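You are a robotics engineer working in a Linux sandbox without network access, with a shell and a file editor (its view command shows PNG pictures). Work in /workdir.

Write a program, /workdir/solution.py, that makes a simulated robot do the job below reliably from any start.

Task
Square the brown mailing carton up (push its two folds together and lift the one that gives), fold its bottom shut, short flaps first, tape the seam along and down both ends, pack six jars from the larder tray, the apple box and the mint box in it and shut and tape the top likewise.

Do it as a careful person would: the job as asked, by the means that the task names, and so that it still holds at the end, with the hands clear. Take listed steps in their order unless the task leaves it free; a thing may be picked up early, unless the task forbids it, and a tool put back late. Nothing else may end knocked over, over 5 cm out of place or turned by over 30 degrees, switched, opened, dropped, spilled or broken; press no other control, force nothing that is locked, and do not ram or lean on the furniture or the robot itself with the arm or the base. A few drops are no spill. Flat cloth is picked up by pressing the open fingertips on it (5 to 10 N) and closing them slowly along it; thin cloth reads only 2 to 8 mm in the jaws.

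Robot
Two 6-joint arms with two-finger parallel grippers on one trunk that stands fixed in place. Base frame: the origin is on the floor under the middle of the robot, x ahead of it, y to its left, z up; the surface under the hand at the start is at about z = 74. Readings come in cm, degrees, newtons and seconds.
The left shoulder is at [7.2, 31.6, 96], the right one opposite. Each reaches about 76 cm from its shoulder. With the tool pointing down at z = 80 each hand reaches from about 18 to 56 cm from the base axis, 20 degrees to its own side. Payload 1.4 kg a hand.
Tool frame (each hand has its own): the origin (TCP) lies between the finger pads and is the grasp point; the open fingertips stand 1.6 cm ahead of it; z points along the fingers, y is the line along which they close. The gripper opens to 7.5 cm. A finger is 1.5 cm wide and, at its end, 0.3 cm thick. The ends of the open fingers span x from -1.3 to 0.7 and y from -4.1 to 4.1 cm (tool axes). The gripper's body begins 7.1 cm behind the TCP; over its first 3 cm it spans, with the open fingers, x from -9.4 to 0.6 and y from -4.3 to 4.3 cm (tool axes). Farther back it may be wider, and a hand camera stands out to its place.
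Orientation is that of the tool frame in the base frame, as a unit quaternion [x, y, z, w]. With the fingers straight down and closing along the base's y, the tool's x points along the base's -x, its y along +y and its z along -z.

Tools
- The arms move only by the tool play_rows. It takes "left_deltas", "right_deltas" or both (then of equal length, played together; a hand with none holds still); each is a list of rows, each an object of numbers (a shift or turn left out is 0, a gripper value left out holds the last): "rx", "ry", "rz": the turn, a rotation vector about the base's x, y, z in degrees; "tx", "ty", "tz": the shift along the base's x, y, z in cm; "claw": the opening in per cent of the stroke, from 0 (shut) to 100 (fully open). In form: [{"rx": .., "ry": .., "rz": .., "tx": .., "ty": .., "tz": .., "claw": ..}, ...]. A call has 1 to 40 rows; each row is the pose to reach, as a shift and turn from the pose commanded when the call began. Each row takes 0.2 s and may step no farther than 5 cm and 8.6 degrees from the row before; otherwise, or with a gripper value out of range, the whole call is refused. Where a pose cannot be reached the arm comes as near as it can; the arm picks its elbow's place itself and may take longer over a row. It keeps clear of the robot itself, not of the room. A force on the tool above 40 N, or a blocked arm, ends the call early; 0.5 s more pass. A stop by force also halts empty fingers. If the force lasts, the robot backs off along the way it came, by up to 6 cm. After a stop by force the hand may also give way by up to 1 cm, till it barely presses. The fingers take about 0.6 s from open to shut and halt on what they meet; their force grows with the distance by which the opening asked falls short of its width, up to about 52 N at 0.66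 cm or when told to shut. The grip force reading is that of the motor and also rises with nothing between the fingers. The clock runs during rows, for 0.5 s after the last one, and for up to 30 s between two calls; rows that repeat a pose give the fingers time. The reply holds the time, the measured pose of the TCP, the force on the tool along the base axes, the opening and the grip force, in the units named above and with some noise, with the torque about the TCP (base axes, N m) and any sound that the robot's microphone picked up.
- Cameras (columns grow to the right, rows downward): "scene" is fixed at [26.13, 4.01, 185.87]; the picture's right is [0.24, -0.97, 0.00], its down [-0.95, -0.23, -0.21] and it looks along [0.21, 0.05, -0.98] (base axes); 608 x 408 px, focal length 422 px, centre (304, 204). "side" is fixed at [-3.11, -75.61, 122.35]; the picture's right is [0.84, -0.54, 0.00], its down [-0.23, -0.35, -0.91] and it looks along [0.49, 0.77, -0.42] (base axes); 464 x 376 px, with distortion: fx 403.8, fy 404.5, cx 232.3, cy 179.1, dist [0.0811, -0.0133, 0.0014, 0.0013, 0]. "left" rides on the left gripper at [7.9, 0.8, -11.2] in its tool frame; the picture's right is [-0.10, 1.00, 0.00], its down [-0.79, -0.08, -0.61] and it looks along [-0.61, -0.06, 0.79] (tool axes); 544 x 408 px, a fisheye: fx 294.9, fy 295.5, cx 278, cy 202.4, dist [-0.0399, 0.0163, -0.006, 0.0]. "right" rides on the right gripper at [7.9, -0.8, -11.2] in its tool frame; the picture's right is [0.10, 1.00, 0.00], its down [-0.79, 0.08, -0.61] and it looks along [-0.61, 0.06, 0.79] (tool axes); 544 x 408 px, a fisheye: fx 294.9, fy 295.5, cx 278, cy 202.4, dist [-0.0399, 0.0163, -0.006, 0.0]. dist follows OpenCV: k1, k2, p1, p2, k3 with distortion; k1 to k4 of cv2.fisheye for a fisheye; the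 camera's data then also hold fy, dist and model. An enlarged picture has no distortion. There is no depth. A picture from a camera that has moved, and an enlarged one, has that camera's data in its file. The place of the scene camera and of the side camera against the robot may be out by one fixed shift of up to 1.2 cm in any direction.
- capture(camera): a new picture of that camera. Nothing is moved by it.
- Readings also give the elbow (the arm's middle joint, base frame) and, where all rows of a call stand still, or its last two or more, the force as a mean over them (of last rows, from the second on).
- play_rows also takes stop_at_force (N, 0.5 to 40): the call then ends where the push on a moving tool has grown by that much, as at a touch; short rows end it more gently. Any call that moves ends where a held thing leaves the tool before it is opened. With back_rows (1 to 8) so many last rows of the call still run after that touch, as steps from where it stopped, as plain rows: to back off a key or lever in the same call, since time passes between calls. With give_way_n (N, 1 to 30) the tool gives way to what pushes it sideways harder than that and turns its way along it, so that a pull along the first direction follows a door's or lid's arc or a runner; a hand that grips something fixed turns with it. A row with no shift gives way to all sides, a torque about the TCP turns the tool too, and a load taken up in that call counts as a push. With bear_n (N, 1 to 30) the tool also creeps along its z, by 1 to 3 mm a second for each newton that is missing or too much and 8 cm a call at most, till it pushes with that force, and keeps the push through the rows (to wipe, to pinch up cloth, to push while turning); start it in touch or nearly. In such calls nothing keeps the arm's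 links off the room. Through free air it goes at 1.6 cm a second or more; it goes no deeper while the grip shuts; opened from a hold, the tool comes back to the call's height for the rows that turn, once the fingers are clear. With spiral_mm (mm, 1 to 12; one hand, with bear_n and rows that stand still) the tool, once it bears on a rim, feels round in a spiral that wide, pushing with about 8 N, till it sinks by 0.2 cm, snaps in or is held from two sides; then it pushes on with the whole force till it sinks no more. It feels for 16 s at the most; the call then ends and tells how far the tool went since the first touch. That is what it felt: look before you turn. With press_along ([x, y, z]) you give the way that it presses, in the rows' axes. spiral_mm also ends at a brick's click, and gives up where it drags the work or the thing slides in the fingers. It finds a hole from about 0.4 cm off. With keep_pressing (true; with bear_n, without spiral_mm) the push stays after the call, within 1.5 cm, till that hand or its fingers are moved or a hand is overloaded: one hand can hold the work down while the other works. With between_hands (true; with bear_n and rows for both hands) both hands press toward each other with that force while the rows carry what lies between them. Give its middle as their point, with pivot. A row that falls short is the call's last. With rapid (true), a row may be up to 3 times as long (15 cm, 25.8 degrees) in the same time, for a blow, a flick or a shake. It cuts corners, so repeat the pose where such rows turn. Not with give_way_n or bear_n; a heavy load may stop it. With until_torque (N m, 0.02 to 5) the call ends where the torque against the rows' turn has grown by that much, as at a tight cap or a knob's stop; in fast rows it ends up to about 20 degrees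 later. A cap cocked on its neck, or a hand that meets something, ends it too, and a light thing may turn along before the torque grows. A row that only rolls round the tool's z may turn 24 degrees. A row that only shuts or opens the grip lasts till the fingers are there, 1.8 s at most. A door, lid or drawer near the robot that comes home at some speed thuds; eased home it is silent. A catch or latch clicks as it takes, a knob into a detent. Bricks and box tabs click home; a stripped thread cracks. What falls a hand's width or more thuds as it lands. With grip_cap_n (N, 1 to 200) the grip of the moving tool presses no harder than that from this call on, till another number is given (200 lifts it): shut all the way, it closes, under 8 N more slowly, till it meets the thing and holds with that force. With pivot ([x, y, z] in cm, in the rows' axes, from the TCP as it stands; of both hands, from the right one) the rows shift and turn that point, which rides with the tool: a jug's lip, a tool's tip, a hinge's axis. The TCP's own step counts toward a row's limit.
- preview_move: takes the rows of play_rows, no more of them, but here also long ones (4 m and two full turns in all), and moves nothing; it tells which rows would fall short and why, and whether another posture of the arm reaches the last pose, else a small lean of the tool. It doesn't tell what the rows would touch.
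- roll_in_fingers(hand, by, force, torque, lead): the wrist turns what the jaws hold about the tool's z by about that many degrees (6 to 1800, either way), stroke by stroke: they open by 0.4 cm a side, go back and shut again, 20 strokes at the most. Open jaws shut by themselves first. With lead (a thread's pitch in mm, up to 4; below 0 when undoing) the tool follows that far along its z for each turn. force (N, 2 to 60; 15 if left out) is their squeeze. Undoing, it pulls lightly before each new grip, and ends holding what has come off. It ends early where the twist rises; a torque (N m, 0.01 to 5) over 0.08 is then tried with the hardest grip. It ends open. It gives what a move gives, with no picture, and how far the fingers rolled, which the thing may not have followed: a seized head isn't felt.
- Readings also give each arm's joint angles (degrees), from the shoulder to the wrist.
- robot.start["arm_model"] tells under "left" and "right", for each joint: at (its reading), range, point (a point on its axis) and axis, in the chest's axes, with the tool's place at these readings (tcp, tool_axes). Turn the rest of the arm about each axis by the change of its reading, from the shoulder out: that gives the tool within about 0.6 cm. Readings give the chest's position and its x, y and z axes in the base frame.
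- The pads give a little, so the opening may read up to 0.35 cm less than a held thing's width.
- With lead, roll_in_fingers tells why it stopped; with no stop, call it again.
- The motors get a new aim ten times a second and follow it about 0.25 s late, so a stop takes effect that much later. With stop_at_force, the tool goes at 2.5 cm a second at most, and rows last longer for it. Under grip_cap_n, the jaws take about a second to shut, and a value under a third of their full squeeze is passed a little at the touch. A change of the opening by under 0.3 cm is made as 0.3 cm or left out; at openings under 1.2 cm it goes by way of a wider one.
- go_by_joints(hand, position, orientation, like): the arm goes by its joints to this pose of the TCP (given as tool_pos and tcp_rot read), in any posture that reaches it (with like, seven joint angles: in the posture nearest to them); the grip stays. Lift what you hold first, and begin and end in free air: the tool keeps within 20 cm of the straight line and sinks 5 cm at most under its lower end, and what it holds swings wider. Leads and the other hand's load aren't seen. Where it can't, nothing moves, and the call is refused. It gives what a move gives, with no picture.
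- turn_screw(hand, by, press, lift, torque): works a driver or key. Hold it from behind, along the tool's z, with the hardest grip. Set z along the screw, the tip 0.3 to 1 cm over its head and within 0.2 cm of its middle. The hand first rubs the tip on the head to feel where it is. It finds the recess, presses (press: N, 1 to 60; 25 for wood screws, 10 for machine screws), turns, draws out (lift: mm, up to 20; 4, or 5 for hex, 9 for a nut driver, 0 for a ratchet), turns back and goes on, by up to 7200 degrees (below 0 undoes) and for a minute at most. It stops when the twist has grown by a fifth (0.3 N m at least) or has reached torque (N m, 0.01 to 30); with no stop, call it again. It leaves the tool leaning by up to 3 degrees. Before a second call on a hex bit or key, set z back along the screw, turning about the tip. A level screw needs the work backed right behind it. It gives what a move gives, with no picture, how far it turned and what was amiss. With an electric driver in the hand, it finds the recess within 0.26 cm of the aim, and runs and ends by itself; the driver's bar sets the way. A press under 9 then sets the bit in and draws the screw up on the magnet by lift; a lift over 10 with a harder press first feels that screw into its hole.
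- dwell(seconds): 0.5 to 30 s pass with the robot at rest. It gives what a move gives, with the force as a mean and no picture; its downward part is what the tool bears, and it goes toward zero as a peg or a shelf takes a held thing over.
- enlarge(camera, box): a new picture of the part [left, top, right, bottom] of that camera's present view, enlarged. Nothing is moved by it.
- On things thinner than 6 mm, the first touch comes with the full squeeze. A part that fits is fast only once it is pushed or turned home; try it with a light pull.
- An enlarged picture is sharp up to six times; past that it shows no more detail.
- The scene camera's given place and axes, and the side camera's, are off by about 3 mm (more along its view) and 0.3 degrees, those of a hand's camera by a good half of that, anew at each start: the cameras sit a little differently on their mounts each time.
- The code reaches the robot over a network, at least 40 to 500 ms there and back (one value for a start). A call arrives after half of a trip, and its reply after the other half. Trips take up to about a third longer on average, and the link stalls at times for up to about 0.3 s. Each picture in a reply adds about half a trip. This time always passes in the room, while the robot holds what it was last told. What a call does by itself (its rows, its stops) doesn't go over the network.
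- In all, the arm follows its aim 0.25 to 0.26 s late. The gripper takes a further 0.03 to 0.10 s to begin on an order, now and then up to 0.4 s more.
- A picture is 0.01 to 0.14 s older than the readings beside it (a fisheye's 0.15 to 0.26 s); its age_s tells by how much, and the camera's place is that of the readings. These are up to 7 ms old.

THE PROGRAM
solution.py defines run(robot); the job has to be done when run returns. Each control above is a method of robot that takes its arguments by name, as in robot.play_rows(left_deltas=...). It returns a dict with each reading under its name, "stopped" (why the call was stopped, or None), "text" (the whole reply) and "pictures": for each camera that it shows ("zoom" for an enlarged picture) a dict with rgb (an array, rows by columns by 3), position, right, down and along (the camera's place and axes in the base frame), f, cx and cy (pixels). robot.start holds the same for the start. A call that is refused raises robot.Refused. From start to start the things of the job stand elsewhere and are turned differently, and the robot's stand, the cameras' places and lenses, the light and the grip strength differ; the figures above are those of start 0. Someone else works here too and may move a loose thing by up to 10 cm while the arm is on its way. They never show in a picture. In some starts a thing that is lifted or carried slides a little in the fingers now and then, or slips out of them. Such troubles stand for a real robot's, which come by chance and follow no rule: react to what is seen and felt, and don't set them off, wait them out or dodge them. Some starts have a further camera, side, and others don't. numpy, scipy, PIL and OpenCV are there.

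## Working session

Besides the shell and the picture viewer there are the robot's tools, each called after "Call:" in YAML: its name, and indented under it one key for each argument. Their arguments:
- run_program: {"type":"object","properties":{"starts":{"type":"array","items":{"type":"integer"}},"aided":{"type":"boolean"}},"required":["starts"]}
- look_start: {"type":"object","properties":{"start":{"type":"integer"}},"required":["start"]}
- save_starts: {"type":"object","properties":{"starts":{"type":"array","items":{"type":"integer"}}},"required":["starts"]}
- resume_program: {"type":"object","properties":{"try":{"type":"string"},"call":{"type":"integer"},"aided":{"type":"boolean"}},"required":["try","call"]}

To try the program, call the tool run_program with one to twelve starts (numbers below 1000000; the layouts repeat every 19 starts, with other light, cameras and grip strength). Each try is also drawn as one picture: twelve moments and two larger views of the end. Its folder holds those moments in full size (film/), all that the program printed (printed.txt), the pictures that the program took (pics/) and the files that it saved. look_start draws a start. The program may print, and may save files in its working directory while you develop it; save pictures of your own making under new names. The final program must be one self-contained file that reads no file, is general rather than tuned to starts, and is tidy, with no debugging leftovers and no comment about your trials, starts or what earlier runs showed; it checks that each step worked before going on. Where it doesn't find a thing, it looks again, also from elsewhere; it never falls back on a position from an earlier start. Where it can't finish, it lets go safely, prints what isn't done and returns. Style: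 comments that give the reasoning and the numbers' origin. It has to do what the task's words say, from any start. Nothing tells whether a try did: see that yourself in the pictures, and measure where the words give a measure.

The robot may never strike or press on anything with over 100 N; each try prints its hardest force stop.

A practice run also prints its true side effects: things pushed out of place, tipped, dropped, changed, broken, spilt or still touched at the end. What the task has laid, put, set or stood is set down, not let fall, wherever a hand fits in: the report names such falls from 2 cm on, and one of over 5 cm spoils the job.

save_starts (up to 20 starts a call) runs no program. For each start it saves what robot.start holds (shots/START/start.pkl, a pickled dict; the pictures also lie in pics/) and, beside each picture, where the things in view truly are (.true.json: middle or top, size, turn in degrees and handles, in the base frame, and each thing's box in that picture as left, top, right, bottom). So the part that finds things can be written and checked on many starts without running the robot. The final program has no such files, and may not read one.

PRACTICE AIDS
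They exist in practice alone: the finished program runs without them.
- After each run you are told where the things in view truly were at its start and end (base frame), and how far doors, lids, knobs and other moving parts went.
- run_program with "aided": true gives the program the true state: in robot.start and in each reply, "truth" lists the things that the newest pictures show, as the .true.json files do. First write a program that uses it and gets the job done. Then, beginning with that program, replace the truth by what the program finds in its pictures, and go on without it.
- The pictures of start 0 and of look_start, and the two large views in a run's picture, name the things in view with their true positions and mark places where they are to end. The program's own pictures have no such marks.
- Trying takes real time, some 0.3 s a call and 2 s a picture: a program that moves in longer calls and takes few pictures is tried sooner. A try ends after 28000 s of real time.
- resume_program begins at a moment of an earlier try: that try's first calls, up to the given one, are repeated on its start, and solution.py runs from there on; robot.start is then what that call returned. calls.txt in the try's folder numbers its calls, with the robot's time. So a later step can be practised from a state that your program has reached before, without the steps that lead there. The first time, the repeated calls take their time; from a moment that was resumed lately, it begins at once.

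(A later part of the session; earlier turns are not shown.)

```bash
cd /workdir && cat src/b_robot.py
```

```text
# -------------------------------------------------------------------- motion

class ArmModel:
    """Where a tool truly is at given joint readings.

    Its 14 numbers: six joint offsets, the shift and the tilt of the arm's foot, and the shift of the camera on its mount.
    """
    USUAL = np.r_[0, 0.4, np.zeros(8), -0.9, np.zeros(3)]
    SPREAD = np.r_[0.4, 0.4, 0.5, 2.5, 2.0, 2.5, 1.5, 1.5, 0.4, 0.3, 0.3, 0.18, 0.18, 0.18]
    SOFT = vec(0.19, 0.19, 0.22, 5.4, 5.6, 6.0)         # degrees that a motor lags its aim for each N m
    GIVE = vec(0.04, 0.025, 0.07, 0.34, 0.51, 0.5)      # degrees that a joint yields behind its motor for each N m
    WEIGHTS = (11.8, 9.8, 6.9, 8.8)                     # N: upper arm, forearm, wrist, hand

    def __init__(self, side, numbers=None):
        self.side = side
        self.numbers = self.USUAL.copy() if numbers is None else numbers
        foot, tilt = vec(6, 30 * hand_sign(side), 92), from_rotvec([*self.numbers[9:11], 0])
        self.foot = Pose(foot - tilt @ foot + self.numbers[6:9], tilt)
        self.mount = Pose(self.numbers[11:14])

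    def torques(self, q, forces=()):
        """Joint torques (N m) of the arm's own weight, and of outside forces given as (point on the tool, force)."""
        shoulder, elbow, pitch, centre, tool = arm_frames(self.side, q)
        s = hand_sign(self.side)
        across = level(90 - s * q[0])
        origins = np.array([vec(6, 30 * s, 0), shoulder, elbow, pitch, centre, centre])
        axes = np.array([-s * EZ, across, across, across, s * np.cross(unit(centre - pitch), across), -s * tool.R[:, 2]])

        def of(point, force):
            return np.sum(np.cross(point - origins, force) * axes, 1) / 100

        middles = [(shoulder + elbow) / 2, (elbow + pitch) / 2, (pitch + centre) / 2, centre + 7 * tool.R[:, 2]]
        own = sum(of(p, -w * EZ) * (np.arange(6) <= k + 1) for k, (p, w) in enumerate(zip(middles, self.WEIGHTS)))
        return own, sum((of(tool(p), f) for p, f in forces), np.zeros(6))

    def true_pose(self, q, read, lag=0.0):
        """The motors' lag behind their aim tells the outside torques, and so how far the joints yield to them."""
        bent = q + self.numbers[:6] + self.GIVE * (self.torques(q)[0] - lag / self.SOFT)
        return self.foot @ arm_frames(self.side, bent)[-1] @ arm_frames(self.side, q)[-1].inv() @ read

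    def joints_for(self, pose, forces=()):
        """The motors' aim that brings the tool to a true pose against outside forces."""
        q = solve_arm(self.side, self.foot.inv() @ pose)[0]
        own, outside = self.torques(q, forces)
        return q - self.numbers[:6] - self.GIVE * (own + outside) - self.SOFT * outside


class Arm:
    """One arm: aim and at are true poses, told and read are the same in the motors' terms.

    It bears a load (point on the tool, weight) and pushes with a force at its contact point.
    """

    def __init__(self, side, reply):
        self.side, self.model, self.told = side, ArmModel(side), None
        self.contact, self.push, self.adrift = TIP, np.zeros(3), False
        self.carry()
        self.take(reply)
        self.aim, self.claw = self.at, 100.0

    def carry(self, balls=np.zeros((0, 4)), point=np.zeros(3), weight=0.0):
        self.held, self.load = balls, (point, weight)

    def shape(self, pose=None, claw=None):
        """The arm, the hand and what it holds as balls."""
        pose = pose or self.aim
        gap = self.gap if len(self.held) else STROKE * (self.claw if claw is None else claw) / 100
        return np.vstack([placed(pose, hand_shape(round(gap, 1))), placed(pose, self.held), arm_shape(self.side, pose)])

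    def take(self, reply):
        s = self.side
        self.q = np.delete(np.array(reply[s + "_joint angles"], float), 2)
        self.read = Pose(reply[s + "_tool_pos"], Rotation.from_quat(reply[s + "_tcp_rot"]).as_matrix())
        self.told = self.told or self.read
        self.lag = solve_arm(s, self.told)[0] - solve_arm(s, self.read)[0]
        self.at = self.model.true_pose(self.q, self.read, self.lag)
        self.force = np.array(reply[s + "_ft_force"], float)
        self.gap = float(reply[s + "_finger_gap"])
        self.grip = float(reply[s + "_finger_force"])

    def catch_up(self):
        """A stop leaves the motors' aim unknown by some millimetres; in free air they lag it only by the load."""
        self.lag = -self.model.SOFT * self.model.torques(self.q, [(self.load[0], -self.load[1] * EZ)])[1]
        self.told = arm_frames(self.side, solve_arm(self.side, self.read)[0] + self.lag)[-1]
        self.at, self.adrift = self.model.true_pose(self.q, self.read, self.lag), False

    def refit(self, model):
        """Takes up a new model; the arm stays where it is."""
        self.model = model
        self.aim = self.at = model.true_pose(self.q, self.read, self.lag)

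    def joints_for(self, pose, push):
        return self.model.joints_for(pose, [(self.load[0], -self.load[1] * EZ), (self.contact, -push)])

    def command(self, pose, push):
        return arm_frames(self.side, np.clip(self.joints_for(pose, push), LIMITS[:, 0] + 0.5, LIMITS[:, 1] - 0.5))[-1]

    def room(self, pose, push=np.zeros(3)):
        """Degrees to the nearest joint limit at this true pose."""
        q = self.joints_for(pose, push)
        return min(solve_arm(self.side, self.model.foot.inv() @ pose)[1], np.min(q - LIMITS[:, 0]), np.min(LIMITS[:, 1] - q))


class Rig:
    """The robot, driven by true poses in the scene camera's frame."""

    def __init__(self, robot):
        self.robot = robot
        self.arms = {s: Arm(s, robot.start) for s in SIDES}
        self.left, self.right = self.arms["left"], self.arms["right"]
        self.obstacles = {"bench": Block(Pose((50, 0, TABLE - 20)), (200, 300, 40)),
                          "stand": Block(Pose((0, 0, 80)), (32, 86, 8))}
        self.scene_drop, self.wood, self.heard = 0.0, {}, ""
        self.scene = View(robot.start["pictures"]["scene"])

    def call(self, name, **args):
        reply = getattr(self.robot, name)(**args)
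        if "left_tool_pos" in reply:
            for arm in self.arms.values():
                if reply["stopped"]:
                    arm.told, arm.adrift = None, True
                arm.take(reply)
        self.heard += " ".join(re.findall(r"heard:(.*)", reply.get("text", "")))
        return reply

    def play(self, tracks, slides=False, **options):
        """Plays equally long lists of (pose, claw, push), one a hand; tells why it stopped early, if it did.

        A flap that slides between the fingers is reported as a lost thing; with slides, the rows then go on.
        """
        sides = list(tracks)
        todo = list(zip(*tracks.values()))
        while todo:
            # Any stop takes the push off both hands, so the idle one is told its place again.
            for side, arm in self.arms.items():
                if side not in sides and arm.push.any() and arm.told is arm.read:
                    sides, todo = sides + [side], [e + ((arm.aim, arm.claw, arm.push),) for e in todo]
            last, rows = [self.arms[s].told for s in sides], []
            for i, entries in enumerate(todo):
                told = [self.arms[s].command(pose, push) for s, (pose, _, push) in zip(sides, entries)]
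                # Pushes and loads lengthen the motors' steps: split those that pass a row's limits.
                n = math.ceil(max(max(d / 4.9, a / 8.5, 0.01) for d, a in (p.gap(t) for p, t in zip(last, told))))
                if rows and len(rows) + n > 40:
                    break
                rows += [([p.toward(t, (k + 1) / n) for p, t in zip(last, told)], i) for k in range(n)]
                last = told
            args, done = dict(options), rows[-1][1]
            for k, side in enumerate(sides):
                arm = self.arms[side]
                deltas = [np.r_[t[k].p - arm.told.p, rotvec(t[k].R @ arm.told.R.T), todo[i][k][1]] for t, i in rows]
                args[side + "_deltas"] = [dict(zip(("tx", "ty", "tz", "rx", "ry", "rz", "claw"), map(float, d))) for d in deltas]
                arm.told, (arm.aim, arm.claw, arm.push) = last[k], todo[done][k]
            stopped = self.call("play_rows", **args)["stopped"]
            if stopped and slides and "left the tool" in stopped:
                row = re.search(r"row (\d+)", stopped)
                done = rows[min(int(row.group(1)), len(rows)) - 1][1] if row else 0
                todo = todo[done + 1:] or (todo[-1:] if len(todo) > 1 else [])
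            elif stopped:
                for side in tracks:
                    self.arms[side].aim, self.arms[side].push = self.arms[side].at, np.zeros(3)
                return stopped
            else:
                todo = todo[done + 1:]
        return None

    def move(self, left=None, right=None, claw=None, push=None, step=3.0, turn=7.0, rows=1, hold=0, **options):
        """Straight moves through a pose or a list of poses; two hands pass their n-th poses together.

        claw and push are one value or one for each side; a push grows over the first leg.
        """
        goals = {s: g if isinstance(g, list) else [g] for s, g in zip(SIDES, (left, right)) if g is not None}
        legs = max(len(g) for g in goals.values())
        claws, pushes = ({s: v.get(s) if isinstance(v, dict) else v for s in goals} for v in (claw, push))
        tracks = {s: [] for s in goals}
        last = {s: self.arms[s].aim for s in goals}
        for k in range(legs):
            nxt = {s: g[min(k, len(g) - 1)] for s, g in goals.items()}
            gaps = [last[s].gap(nxt[s]) for s in goals]
            n = max(rows, math.ceil(max(max(d / step, a / turn) for d, a in gaps)))
            for s in goals:
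                arm = self.arms[s]
                c = arm.claw if claws[s] is None else claws[s]
                f = arm.push if pushes[s] is None else pushes[s] * np.ones(3)
                tracks[s] += [(last[s].toward(nxt[s], t), c, f + (arm.push - f) * (1 - t) * (k == 0))
                              for t in np.arange(1, n + 1) / n]
            last = nxt
        for track in tracks.values():
            track += track[-1:] * hold
        return self.play(tracks, **options)

    def clearance(self, side, pose, claw=None, ignore=()):
        """How far an arm at this pose would be from the nearest thing, the other arm included."""
        balls = self.arms[side].shape(pose, claw)
        other = Balls(self.arms["right" if side == "left" else "left"].shape())
        return min(o.distance(balls) for name, o in [*self.obstacles.items(), ("arm", other)] if name not in ignore)

    def travel(self, side, goal, claw=None, margin=2.5):
        """Brings a hand to a pose through free air, rising or drawing back at either end as far as is needed."""
        arm = self.arms[side]
        start, claw = arm.aim, arm.claw if claw is None else claw
        wide = max(claw, arm.claw)
        ends = [(p, self.clearance(side, p, wide)) for p in (start, goal)]

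        def ways_out(p):
            raised = [eased(side, p.shifted(h * EZ)) for h in (4, 9, 15, 22)]
            return [p] + [r for r in raised + [p.shifted(-d * p.R[:, 2]) for d in (5, 10)] if solve_arm(side, r)[1] > 2]

        @functools.lru_cache(None)
        def spare(a, b):
            # Near its ends a path cannot keep more distance than the ends themselves do.
            return min(self.clearance(side, p, wide) + 0.2 - min(margin, *(c + 0.2 * p.gap(e)[0] for e, c in ends))
                       for p in glide(side, a, b))

        high = eased(side, Pose((30, 38 * hand_sign(side), 104), down(0, 20)))
        routes = [[start, *[p for p in vias if p not in (None, start, goal)], goal]
                  for vias in itertools.product(ways_out(start), (None, high), ways_out(goal))]
        routes.sort(key=lambda r: sum(a.gap(b)[0] for a, b in zip(r, r[1:])))
        route = next((r for r in routes if all(spare(a, b) >= 0 for a, b in zip(r, r[1:]))), None)
        if route is None:
            route = max(routes, key=lambda r: min(spare(a, b) for a, b in zip(r, r[1:])))
            if min(spare(a, b) for a, b in zip(route, route[1:])) < 0.5 - margin:
                raise Failed("the %s arm has no free way" % side)
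        path = [p for a, b in zip(route, route[1:]) for p in glide(side, a, b)]
        stopped = self.play({side: [(p, claw, np.zeros(3)) for p in path + path[-1:]]})
        if arm.adrift and not stopped:
            arm.catch_up()
        return stopped

    def feel(self, poses, way=-EZ, most=1.5):
        """Feels for a surface that the hands should meet at these poses; tells how much sooner each one met it."""
        found = {}
        for depth in np.arange(0.2, most, 0.3):
            self.move(**{s: p.shifted(depth * way) for s, p in poses.items() if s not in found}, step=0.5)
            for side, pose in poses.items():
                arm = self.arms[side]
                if side not in found and -arm.force @ way > 6:    # friction alone reads up to 4 N
                    found[side] = (pose(arm.contact) - arm.at(arm.contact)) @ way
            if len(found) == len(poses):
                break
        return found

    def _placed(self, camera, picture):
        view = View(picture)
        view.wood = self.wood.get(camera)
        if camera in SIDES:
            arm = self.arms[camera]
            view.pose = arm.at @ arm.model.mount @ arm.read.inv() @ view.pose
        elif camera == "scene":
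            view.pose = view.pose.shifted(-self.scene_drop * EZ)
        return view

    def look(self, camera="scene"):
        return self._placed(camera, self.call("capture", camera=camera)["pictures"][camera])

    def zoom(self, camera, box):
        reply = self.call("enlarge", camera=camera, box=[int(round(b)) for b in box])
        return self._placed(camera, reply["pictures"]["zoom"])

    def close_up(self, point, half):
        """An enlarged scene picture that shows at least half cm round the point."""
        size = vec(*self.scene.rgb.shape[1::-1])
        reach = half * self.scene.f[0] / ((point - self.scene.pose.p) @ self.scene.pose.R[:, 2])
        reach = size * min(reach / size[1], 0.5)
        middle = np.clip(self.scene.pixel(point), reach, size - reach)
        return self.zoom("scene", [*(middle - reach), *(middle + reach)])
```

```bash
cd /workdir && cat src/c_see.py src/c_things.py src/d_calib.py
```

```text
# ---------------------------------------------------------------- perception

def blur(a, sigma):
    return cv2.GaussianBlur(a, (0, 0), sigma)


def disc(radius):
    n = 2 * max(1, int(round(radius))) + 1
    return cv2.getStructuringElement(cv2.MORPH_ELLIPSE, (n, n))


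def pick(image, px, mode=cv2.INTER_LINEAR):
    """The image's values at an array of pixels of any shape."""
    flat = np.ascontiguousarray(px, np.float32).reshape(-1, 2)
    n = len(flat)
    flat = np.pad(flat, ((0, -n % 1024), (0, 0))).reshape(-1, 1024, 2)
    out = cv2.remap(image, flat, None, mode)
    return out.reshape((-1,) + image.shape[2:])[:n].reshape(px.shape[:-1] + image.shape[2:])


def sample(view, pts, mask=None):
    """Colours of base-frame points in a view, and which of them it shows."""
    px = view.pixel(pts)
    if mask is None:
        mask = np.pad(np.ones(np.subtract(view.rgb.shape[:2], 4), np.uint8), 2)
    seen = (pick(mask, px, cv2.INTER_NEAREST) > 0) & ((pts - view.pose.p) @ view.pose.R[:, 2] > 1)
    return pick(view.rgb, px).astype(np.float32), seen


def grid(frame, xs, ys, res):
    """Points of a frame's x-y plane laid out as a map: x up, y to the left."""
    X, Y = np.meshgrid(np.arange(xs[1], xs[0], -res), np.arange(ys[1], ys[0], -res), indexing="ij")
    return frame(np.stack([X, Y, np.zeros_like(X)], -1))


class BenchMap(View):
    """Enlarged scene pictures joined into one that looks straight down from the scene camera's place."""
    RES = 0.15
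    XS, YS = (12.0, 88.0), (-72.0, 68.0)

    def __init__(self, tiles):
        self.points = grid(Pose((0, 0, TABLE)), self.XS, self.YS, self.RES)
        total, weight = 0.0, 0.0
        for tile in tiles:
            colours, seen = sample(tile, self.points)
            w = cv2.distanceTransform(seen.astype(np.uint8), cv2.DIST_L2, 3)
            total, weight = total + colours * w[..., None], weight + w
        self.seen = weight > 0
        eye = tiles[0].pose.p
        View.__init__(self, dict(
            rgb=(total / np.maximum(weight, 1e-3)[..., None]).round().astype(np.uint8), position=eye,
            right=-EY, down=-EX, along=-EZ, f=(eye[2] - TABLE) / self.RES,
            cx=(self.YS[1] - eye[1]) / self.RES + 0.5, cy=(self.XS[1] - eye[0]) / self.RES + 0.5))


def map_bench(rig):
    """Covers the bench with enlarged scene pictures of about 0.13 cm a pixel."""
    scene = rig.look("scene")
    height, width = scene.rgb.shape[:2]
    px = scene.pixel(grid(Pose((0, 0, TABLE)), (18, 80), (-64, 58), 3.0)).reshape(-1, 2)
    px = px[np.all((px > 0) & (px < (width, height)), axis=1)]
    size = np.minimum(1.0, 0.13 * scene.f[0] / (scene.pose.p[2] - TABLE)) * vec(width, height)
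    low, high = px.min(0), px.max(0)
    steps = [np.linspace(low[k], max(low[k], high[k] - size[k]), 1 + math.ceil(max(0, high[k] - low[k] - size[k]) / (size[k] - 6)))
             for k in (0, 1)]
    tiles = []
    for u in steps[0]:
        for v in steps[1]:
            corner = np.minimum(vec(u, v), vec(width, height) - size)
            if np.all((px >= corner) & (px <= corner + size), axis=1).sum() > 3:
                tiles.append(rig.zoom("scene", [*corner, *(corner + size)]))
    return BenchMap(tiles)


def place(x, y, yaw, z=TABLE):
    return Pose((x, y, z), rot(EZ, yaw))


def log_colours(rgb):
    """Logarithms, so that a step between two colours is as strong in dim light as in bright."""
    return np.log(np.asarray(rgb, np.float32) + 8)


def find_flat_carton(bench):
    """The flat carton's frame (x toward its top flaps, y toward its left fold) by its outline, creases and two slots."""
    res, best = 0.2, (-np.inf, None)

    def score_map(frame, half):
        pts = grid(frame, (-half, half), (-half - 6, half + 6), res)
        img = blur(log_colours(sample(bench, pts)[0]), 0.8)
        across, along = (np.minimum(np.linalg.norm(g, axis=-1), 0.06) for g in np.gradient(img, axis=(0, 1)))
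        grey = img.mean(-1)
        slot = np.clip(np.minimum(np.roll(grey, 4, 1), np.roll(grey, -4, 1)) - grey, 0, 0.4)
        crease = np.clip(np.minimum(np.roll(grey, 4, 0), np.roll(grey, -4, 0)) - grey, -0.05, 0.08)

        def line(image, x, y, dx, dy):
            mean = cv2.blur(image, (max(1, round(dy / res)), max(1, round(dx / res))))
            return ndimage.shift(mean, (x / res, y / res), order=0)

        total = 0.0
        for s in (-1, 1):
            total = (total + np.log(0.01 + line(across, s * FLAT_WIDE / 2, 0, 0, FLAT_LONG - 2))
                     + np.log(0.01 + line(along, 0, s * FLAT_LONG / 2, FLAT_WIDE - 2, 0))
                     + np.log(0.03 + line(slot, s * 8.7, FLAT_LONG / 2 - WIDE - 0.1, 6, 0))
                     + np.log(0.07 + line(crease, s * DEEP / 2, 0, 0, FLAT_LONG - 2)))
        k = np.unravel_index(np.argmax(total), total.shape)
        return total[k], Pose(pts[k], frame.R)

    for yaw in np.arange(-40, 40.1, 2.0):
        best = max(best, score_map(place(43, 0, yaw, TABLE + 1.1), 36), key=lambda b: b[0])
    rough = best[1]
    for turn in np.arange(-1.5, 1.6, 0.5):
        best = max(best, score_map(rough.turned(EZ, turn), 16), key=lambda b: b[0])
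    return place(*best[1].p[:2], heading(best[1].R[:, 0])), best[0]


# Jars and boxes have their origin in the middle of their top; the gun has it at the front of its handle, x toward the roller.
JAR_RADIUS, JAR_HEIGHT, LID_HEIGHT, TRAY_FLOOR = 2.5, 6.6, 1.3, 0.4
BOX = vec(5.6, 3.4, 7.2)
GUN_Z, HUB, ROLLER, ROLLER_RADIUS = 2.9, vec(5.9, 2.5, 0), vec(16.45, -3.4, 0), 1.2


def drum(middle, radius, low, high):
    a = np.linspace(0, 2 * np.pi, 28, endpoint=False)
    return np.vstack([np.column_stack([radius * np.cos(a), radius * np.sin(a), np.full_like(a, z)]) for z in (low, high)]) + middle


def brick(low, high):
    return np.array(list(itertools.product(*(np.linspace(a, b, 3) for a, b in zip(low, high)))))


LID_SOLIDS = [drum((0, 0, 0), JAR_RADIUS - 0.1, -LID_HEIGHT, 0)]
BOX_SOLIDS = [brick(BOX * (-0.5, -0.5, -1), BOX * (0.5, 0.5, 0))]
GUN_SOLIDS = [drum(HUB, 3.75, 2.4, 2.5), np.vstack([brick((-13, -1.1, -0.8), (0, 1.1, 0.8)), brick((-13, -0.6, -1.3), (0, 0.6, 1.3))])]


def tints(view):
    """Red over green and green over blue, as logarithms and counted from the colour that the bench has in this camera."""
    c = blur(log_colours(view.rgb), 0.7)
    return c[..., 0] - c[..., 1] - view.wood[0], c[..., 1] - c[..., 2] - view.wood[1]


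def wood_tint(colours):
    c = log_colours(colours).reshape(-1, 3)
    return np.median(c[:, :2] - c[:, 1:], axis=0)


def likeness(view, colour):
    """From 0 to 1. Against the wood, red reads (0.6, -0.25), green (-0.5, 0.05), and lids and tape (0.2, 0.45)."""
    a, b = tints(view)
    margins = {"red": (a - b - 0.42, a - 0.2), "green": (-0.27 - a, b + 0.22), "gold": (1.3 * (b - 0.2), 0.3 - a + b)}[colour]
    return np.clip(0.5 + 2.5 * np.minimum(*margins), 0, 1)


def outline(view, points, n=48):
    """Evenly spread pixels on the outline of a convex solid, with the outward directions."""
    hull = cv2.convexHull(view.pixel(points).astype(np.float32))[:, 0]
    edges = np.roll(hull, -1, 0) - hull
    lengths = np.linalg.norm(edges, axis=1) + 1e-6
    ends = np.cumsum(lengths)
    along = (np.arange(n) + 0.5) / n * ends[-1]
    k = np.searchsorted(ends, along)
    way = edges[k] / lengths[k, None]
    return hull[k] + way * (along - ends[k] + lengths[k])[:, None], way[:, ::-1] * (1, -1)


def cm_in_pixels(view, point):
    return view.f[0] / ((point - view.pose.p) @ view.pose.R[:, 2] if not view.model else np.linalg.norm(point - view.pose.p))


def outline_score(view, image, solids, pose, reach):
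    """How much more of a colour lies just inside than just outside the solids' outlines (1 at best)."""
    px, out = (np.vstack(v) for v in zip(*(outline(view, pose(solid)) for solid in solids)))
    steps = reach * cm_in_pixels(view, pose.p) * vec(-1, -0.6, -0.25, 0.25, 0.6, 1)
    at = px + steps[:, None, None] * out
    values = ndimage.map_coordinates(image, [at[..., 1], at[..., 0]], order=1)
    return values[:3].mean() - values[3:].mean()


def nudged(pose, v):
    """The pose moved over the bench by v[:2] and turned by v[2] tenths of a radian."""
    return pose.shifted(vec(v[0], v[1], 0)).turned(EZ, 5.73 * v[2]) if len(v) > 2 else pose.shifted(vec(*v, 0))


def climb(score, pose, step, freedoms=3):
    """The best pose near this one, and its score."""
    first = np.vstack([np.zeros(freedoms), step * np.eye(freedoms)])
    best = optimize.minimize(lambda v: -score(nudged(pose, v)), first[0], method="Nelder-Mead",
                             options=dict(initial_simplex=first, xatol=0.04 * step, fatol=1e-3))
    return nudged(pose, best.x), -best.fun


def fit_outline(view, image, solids, guesses, freedoms=3):
    wide, fine = (functools.partial(outline_score, view, image, solids, reach=r) for r in (1.0, 0.35))
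    fits = [climb(fine, climb(wide, g, 0.7, freedoms)[0], 0.25, freedoms) for g in sorted(guesses, key=wide)[-3:]]
    return max(fits, key=lambda f: f[1])


def blobs(view, image, z, middle, half, radius):
    """Places at a height where a colour fills a disc of this radius, the fullest first."""
    res = 0.25
    pts = grid(Pose((*middle[:2], z)), (-half, half), (-half, half), res)
    ahead = (pts - view.pose.p) @ view.pose.R[:, 2] > 1
    flat = pick(image, view.pixel(pts)) * ahead
    kernel = disc(radius / res).astype(np.float32)
    filled = blur(cv2.filter2D(flat, -1, kernel / kernel.sum()), 3)
    found = []
    while filled.max() > 0.45 and len(found) < 24:
        k = np.unravel_index(filled.argmax(), filled.shape)
        found.append(pts[k])
        filled[np.linalg.norm(pts - pts[k], axis=-1) < max(2 * radius, 3.5)] = 0
    return found


def distinct(fits, least):
    """The poses of those fits that score well enough, the best first, each place once."""
    kept = []
    for pose, score in sorted(fits, key=lambda f: -f[1]):
        if score > least and all(pose.gap(k)[0] > 3 for k in kept):
            kept.append(pose)
    return kept


def find_jars(view, middle, half, floor=TRAY_FLOOR):
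    image = likeness(view, "gold")
    spots = blobs(view, image, TABLE + floor + JAR_HEIGHT, middle, half, 2.1)
    return distinct([fit_outline(view, image, LID_SOLIDS, [Pose(p)], 2) for p in spots], 0.4)


def find_boxes(view, colour, middle, half, floor=0.0, gun=None):
    image, fits = likeness(view, colour), []
    for solid in GUN_SOLIDS if gun else ():
        # The gun is as red as the apple box.
        grown = solid + 0.5 * np.sign(solid - solid.mean(0))
        cv2.fillConvexPoly(image, cv2.convexHull(np.clip(view.pixel(gun(grown)), -9999, 9999).astype(np.int32)), 0)
    for p in blobs(view, image, TABLE + floor + BOX[2], middle, half, 1.5):
        # The blob may be the top or a side, which shows nearer to the camera.
        away = unit(vec(*(p - view.pose.p)[:2], 0))
        guesses = [Pose(p + d * away, rot(EZ, yaw)) for d in (0, 1.5, 3) for yaw in range(0, 180, 15)]
        fits.append(fit_outline(view, image, BOX_SOLIDS, guesses))
    return distinct(fits, 0.36)


def find_gun(view, middle, half):
    image = likeness(view, "red")
    fits = []
    for p in blobs(view, image, TABLE + GUN_Z + 2.5, middle, half, 3.3):
        guesses = [Pose(p - 2.5 * EZ, rot(EZ, yaw)) @ Pose(-HUB) for yaw in range(0, 360, 4)]
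        fits.append(fit_outline(view, image, GUN_SOLIDS, guesses))
    return next(iter(distinct(fits, 0.42)), None)


def find_bench_edges(bench):
    """The x of the bench's front edge and the y of its right end: the floor is greyer than the wood."""
    wood = tints(bench)[1] > -0.14
    edges = []
    for axis, band in ((0, np.abs(bench.points[..., 1]) < 45), (1, np.abs(bench.points[..., 0] - 55) < 14)):
        votes = np.where(band & bench.seen, np.where(wood, 1.0, -1.0), 0.0).sum(1 - axis)
        edges.append(np.take(bench.points, np.argmax(np.cumsum(votes)), axis)[0, axis])
    return edges


# --------------------------------------------------------------- calibration

def grain(rgb, valid, sigma):
    """The wood's pattern without light and shade: a band pass, scaled to even contrast."""
    g, k = log_colours(rgb.mean(-1)), valid.astype(np.float32)
    d = (blur(g * k, sigma) / (blur(k, sigma) + 1e-4) - blur(g * k, 3 * sigma) / (blur(k, 3 * sigma) + 1e-4)) * k
    return d / np.sqrt(blur(d * d, 5 * sigma) / (blur(k, 5 * sigma) + 1e-3) + 0.006 ** 2)


def beside_fingers(view):
    """Mask of a hand picture without the black gripper and the lens's dark corners."""
    dark = cv2.morphologyEx((view.rgb.max(-1) < 60).astype(np.uint8), cv2.MORPH_OPEN, np.ones((7, 7), np.uint8))
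    mask = 1 - cv2.dilate(dark, np.ones((15, 15), np.uint8))
    mask[300:] = mask[:3] = mask[:, :3] = mask[:, -3:] = 0
    return mask


def locate_camera(bench, bare, view, pivot):
    """A hand camera's true pose, found by laying its picture of the bench over the map; None if they don't match."""
    res, first = bench.RES, view.pose
    col, row = bench.pixel(vec(*(first.p + 10 * first.R[:, 2])[:2], TABLE)).astype(int)
    part = (slice(max(row - 200, 0), row + 200), slice(max(col - 200, 0), col + 200))
    pts, rgb, known = bench.points[part], bench.rgb[part].astype(np.float32), bare[part]
    near = np.linalg.norm(pts[..., :2] - first.p[:2], axis=-1) < 1.3 * (first.p[2] - TABLE)
    mask = beside_fingers(view)

    # The error is mostly a turn about the fingertips: try each yaw, and let a shift stand in for the tilt.
    wood, best = np.pad(grain(rgb[::2, ::2], known[::2, ::2], 1.0), 14), (-np.inf, None)
    for yaw in np.arange(-9, 9.1, 1.5):
        view.pose = first.turned(EZ, yaw, pivot)
        colours, seen = sample(view, pts[::2, ::2], mask)
        match = cv2.matchTemplate(wood, grain(colours, seen & near[::2, ::2], 1.0), cv2.TM_CCORR)
        shift = (14 - np.array(np.unravel_index(match.argmax(), match.shape))) * 2 * res
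        best = max(best, (match.max(), view.pose.shifted(vec(*shift, 0))), key=lambda b: b[0])
    view.pose = best[1]

    # Gauss-Newton on all six freedoms; places that don't correlate (things, shadows) lose their weight.
    for sigma, skip, rounds in ((1.5, 2, 8), (1.0, 2, 6), (1.2, 1, 5)):
        p, k, n = pts[::skip, ::skip], known[::skip, ::skip], near[::skip, ::skip]
        a = grain(rgb[::skip, ::skip], k, sigma)
        for _ in range(rounds):
            colours, seen = sample(view, p, mask)
            b = grain(colours, seen & n & k, sigma)
            use = cv2.erode((seen & n & k).astype(np.uint8), np.ones((5, 5), np.uint8)) > 0
            alike = (blur(a * b, 8 * sigma) / np.sqrt(blur(a * a, 8 * sigma) * blur(b * b, 8 * sigma) + 1e-3))[use]
            if use.sum() < 1000:
                return None
            weight = np.clip(alike, 0, 1) ** 3 / (1 + (a - b)[use] ** 2)
            slope = -np.stack(np.gradient((a + b) / 2), -1)[use] / (res * skip)
            ray = p[use] - view.pose.p
            normal = np.column_stack([slope, -(slope * ray[:, :2]).sum(1) / ray[:, 2]])
            J = np.hstack([normal, np.radians(np.cross(ray, normal))])
            change = 1.3 * np.linalg.solve(J.T @ (J * weight[:, None]) + np.eye(6), J.T @ (weight * (b - a)[use]))
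            view.pose = Pose(view.pose.p + change[:3], from_rotvec(change[3:]) @ view.pose.R)
    good = (alike > 0.6).sum() > 8000 and np.abs(change).max() < 0.04
    return view.pose if good else None


def fit_arms(shots, nadir):
    """Both arms' models and the map's scale from (side, joints, read tool pose, read camera pose, true camera pose)."""
    def misfits(x):
        models = {s: ArmModel(s, ArmModel.USUAL + x[14 * k:14 * k + 14] * ArmModel.SPREAD) for k, s in enumerate(SIDES)}
        rows = []
        for side, q, read, camera, found in shots:
            guess = models[side].true_pose(q, read) @ models[side].mount @ read.inv() @ camera
            place_ = nadir + (1 + 0.006 * x[28]) * (guess.p - nadir)
            rows.append(np.r_[(found.p - place_) / 0.07, rotvec(found.R @ guess.R.T) / 0.15])
        return models, np.array(rows)

    x = np.zeros(29)
    for loss in ("linear", "cauchy"):
        x = optimize.least_squares(lambda v: np.r_[misfits(v)[1].ravel(), v], x, loss=loss, f_scale=2.5, max_nfev=8).x
    models, rows = misfits(x)
    return models, 0.006 * x[28], np.sqrt((rows ** 2).mean(1))


# Looks for the left arm (the right one mirrors them): place, heading, lean, and turns about the tool's x and z.
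CALIBRATION_LOOKS = (((38, 44, 96), 45, 15, 10, 0), ((52, 36, 94), -25, 25, -15, -20), ((54, 20, 93), 10, 15, 15, -35),
                     ((46, 16, 95), -45, 25, 0, 15), ((32, 18, 91), -10, 0, -15, -45), ((30, 30, 97), 0, 20, 20, 55),
                     ((44, 40, 92), 15, 5, -20, 50), ((28, 44, 93), 50, 5, 0, -40))


def calibrate(rig, bench, bare):
    """The motors' readings are some degrees off: measure both arms against the scene camera's map."""
    shots, wood = [], {s: [] for s in SIDES}
    for rise in (0.0, 2.5):
        for (x, y, z), yaw, lean, swing, roll in CALIBRATION_LOOKS:
            goals = {}
            for side in SIDES:
                s = hand_sign(side)
                goals[side] = Pose((x - rise, s * y, z + rise), down(s * yaw, lean) @ rot(EX, s * swing) @ rot(EZ, s * roll))
            rig.move(**goals, step=4.5, turn=8.2, hold=1)
            for side, arm in rig.arms.items():
                view = rig.look(side)
                camera = arm.read @ (arm.at @ arm.model.mount).inv() @ view.pose
                found = locate_camera(bench, bare, view, arm.at.p)
                if found is not None:
                    shots.append((side, arm.q, arm.read, camera, found))
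                    points = bench.points[bare][::40]
                    colours, seen = sample(view, points, beside_fingers(view))
                    wood[side].append(bench.wood + wood_tint(colours[seen]) - wood_tint(sample(bench, points[seen])[0]))
        models, scale, misfit = fit_arms(shots, vec(*bench.pose.p[:2], TABLE))
        good = [sum(shot[0] == side and m < 2.5 for shot, m in zip(shots, misfit)) for side in SIDES]
        if min(good) >= 4:
            break
    else:
        raise Failed("the hand cameras could not be matched with the scene camera")
    for side, arm in rig.arms.items():
        arm.refit(models[side])
        rig.wood[side] = np.median(wood[side], axis=0)
    # A map that came out too large was taken from lower down than the camera's data say.
    rig.scene_drop = (bench.pose.p[2] - TABLE) * scale / (1 + scale)
    bench.pose = bench.pose.shifted(-rig.scene_drop * EZ)
```

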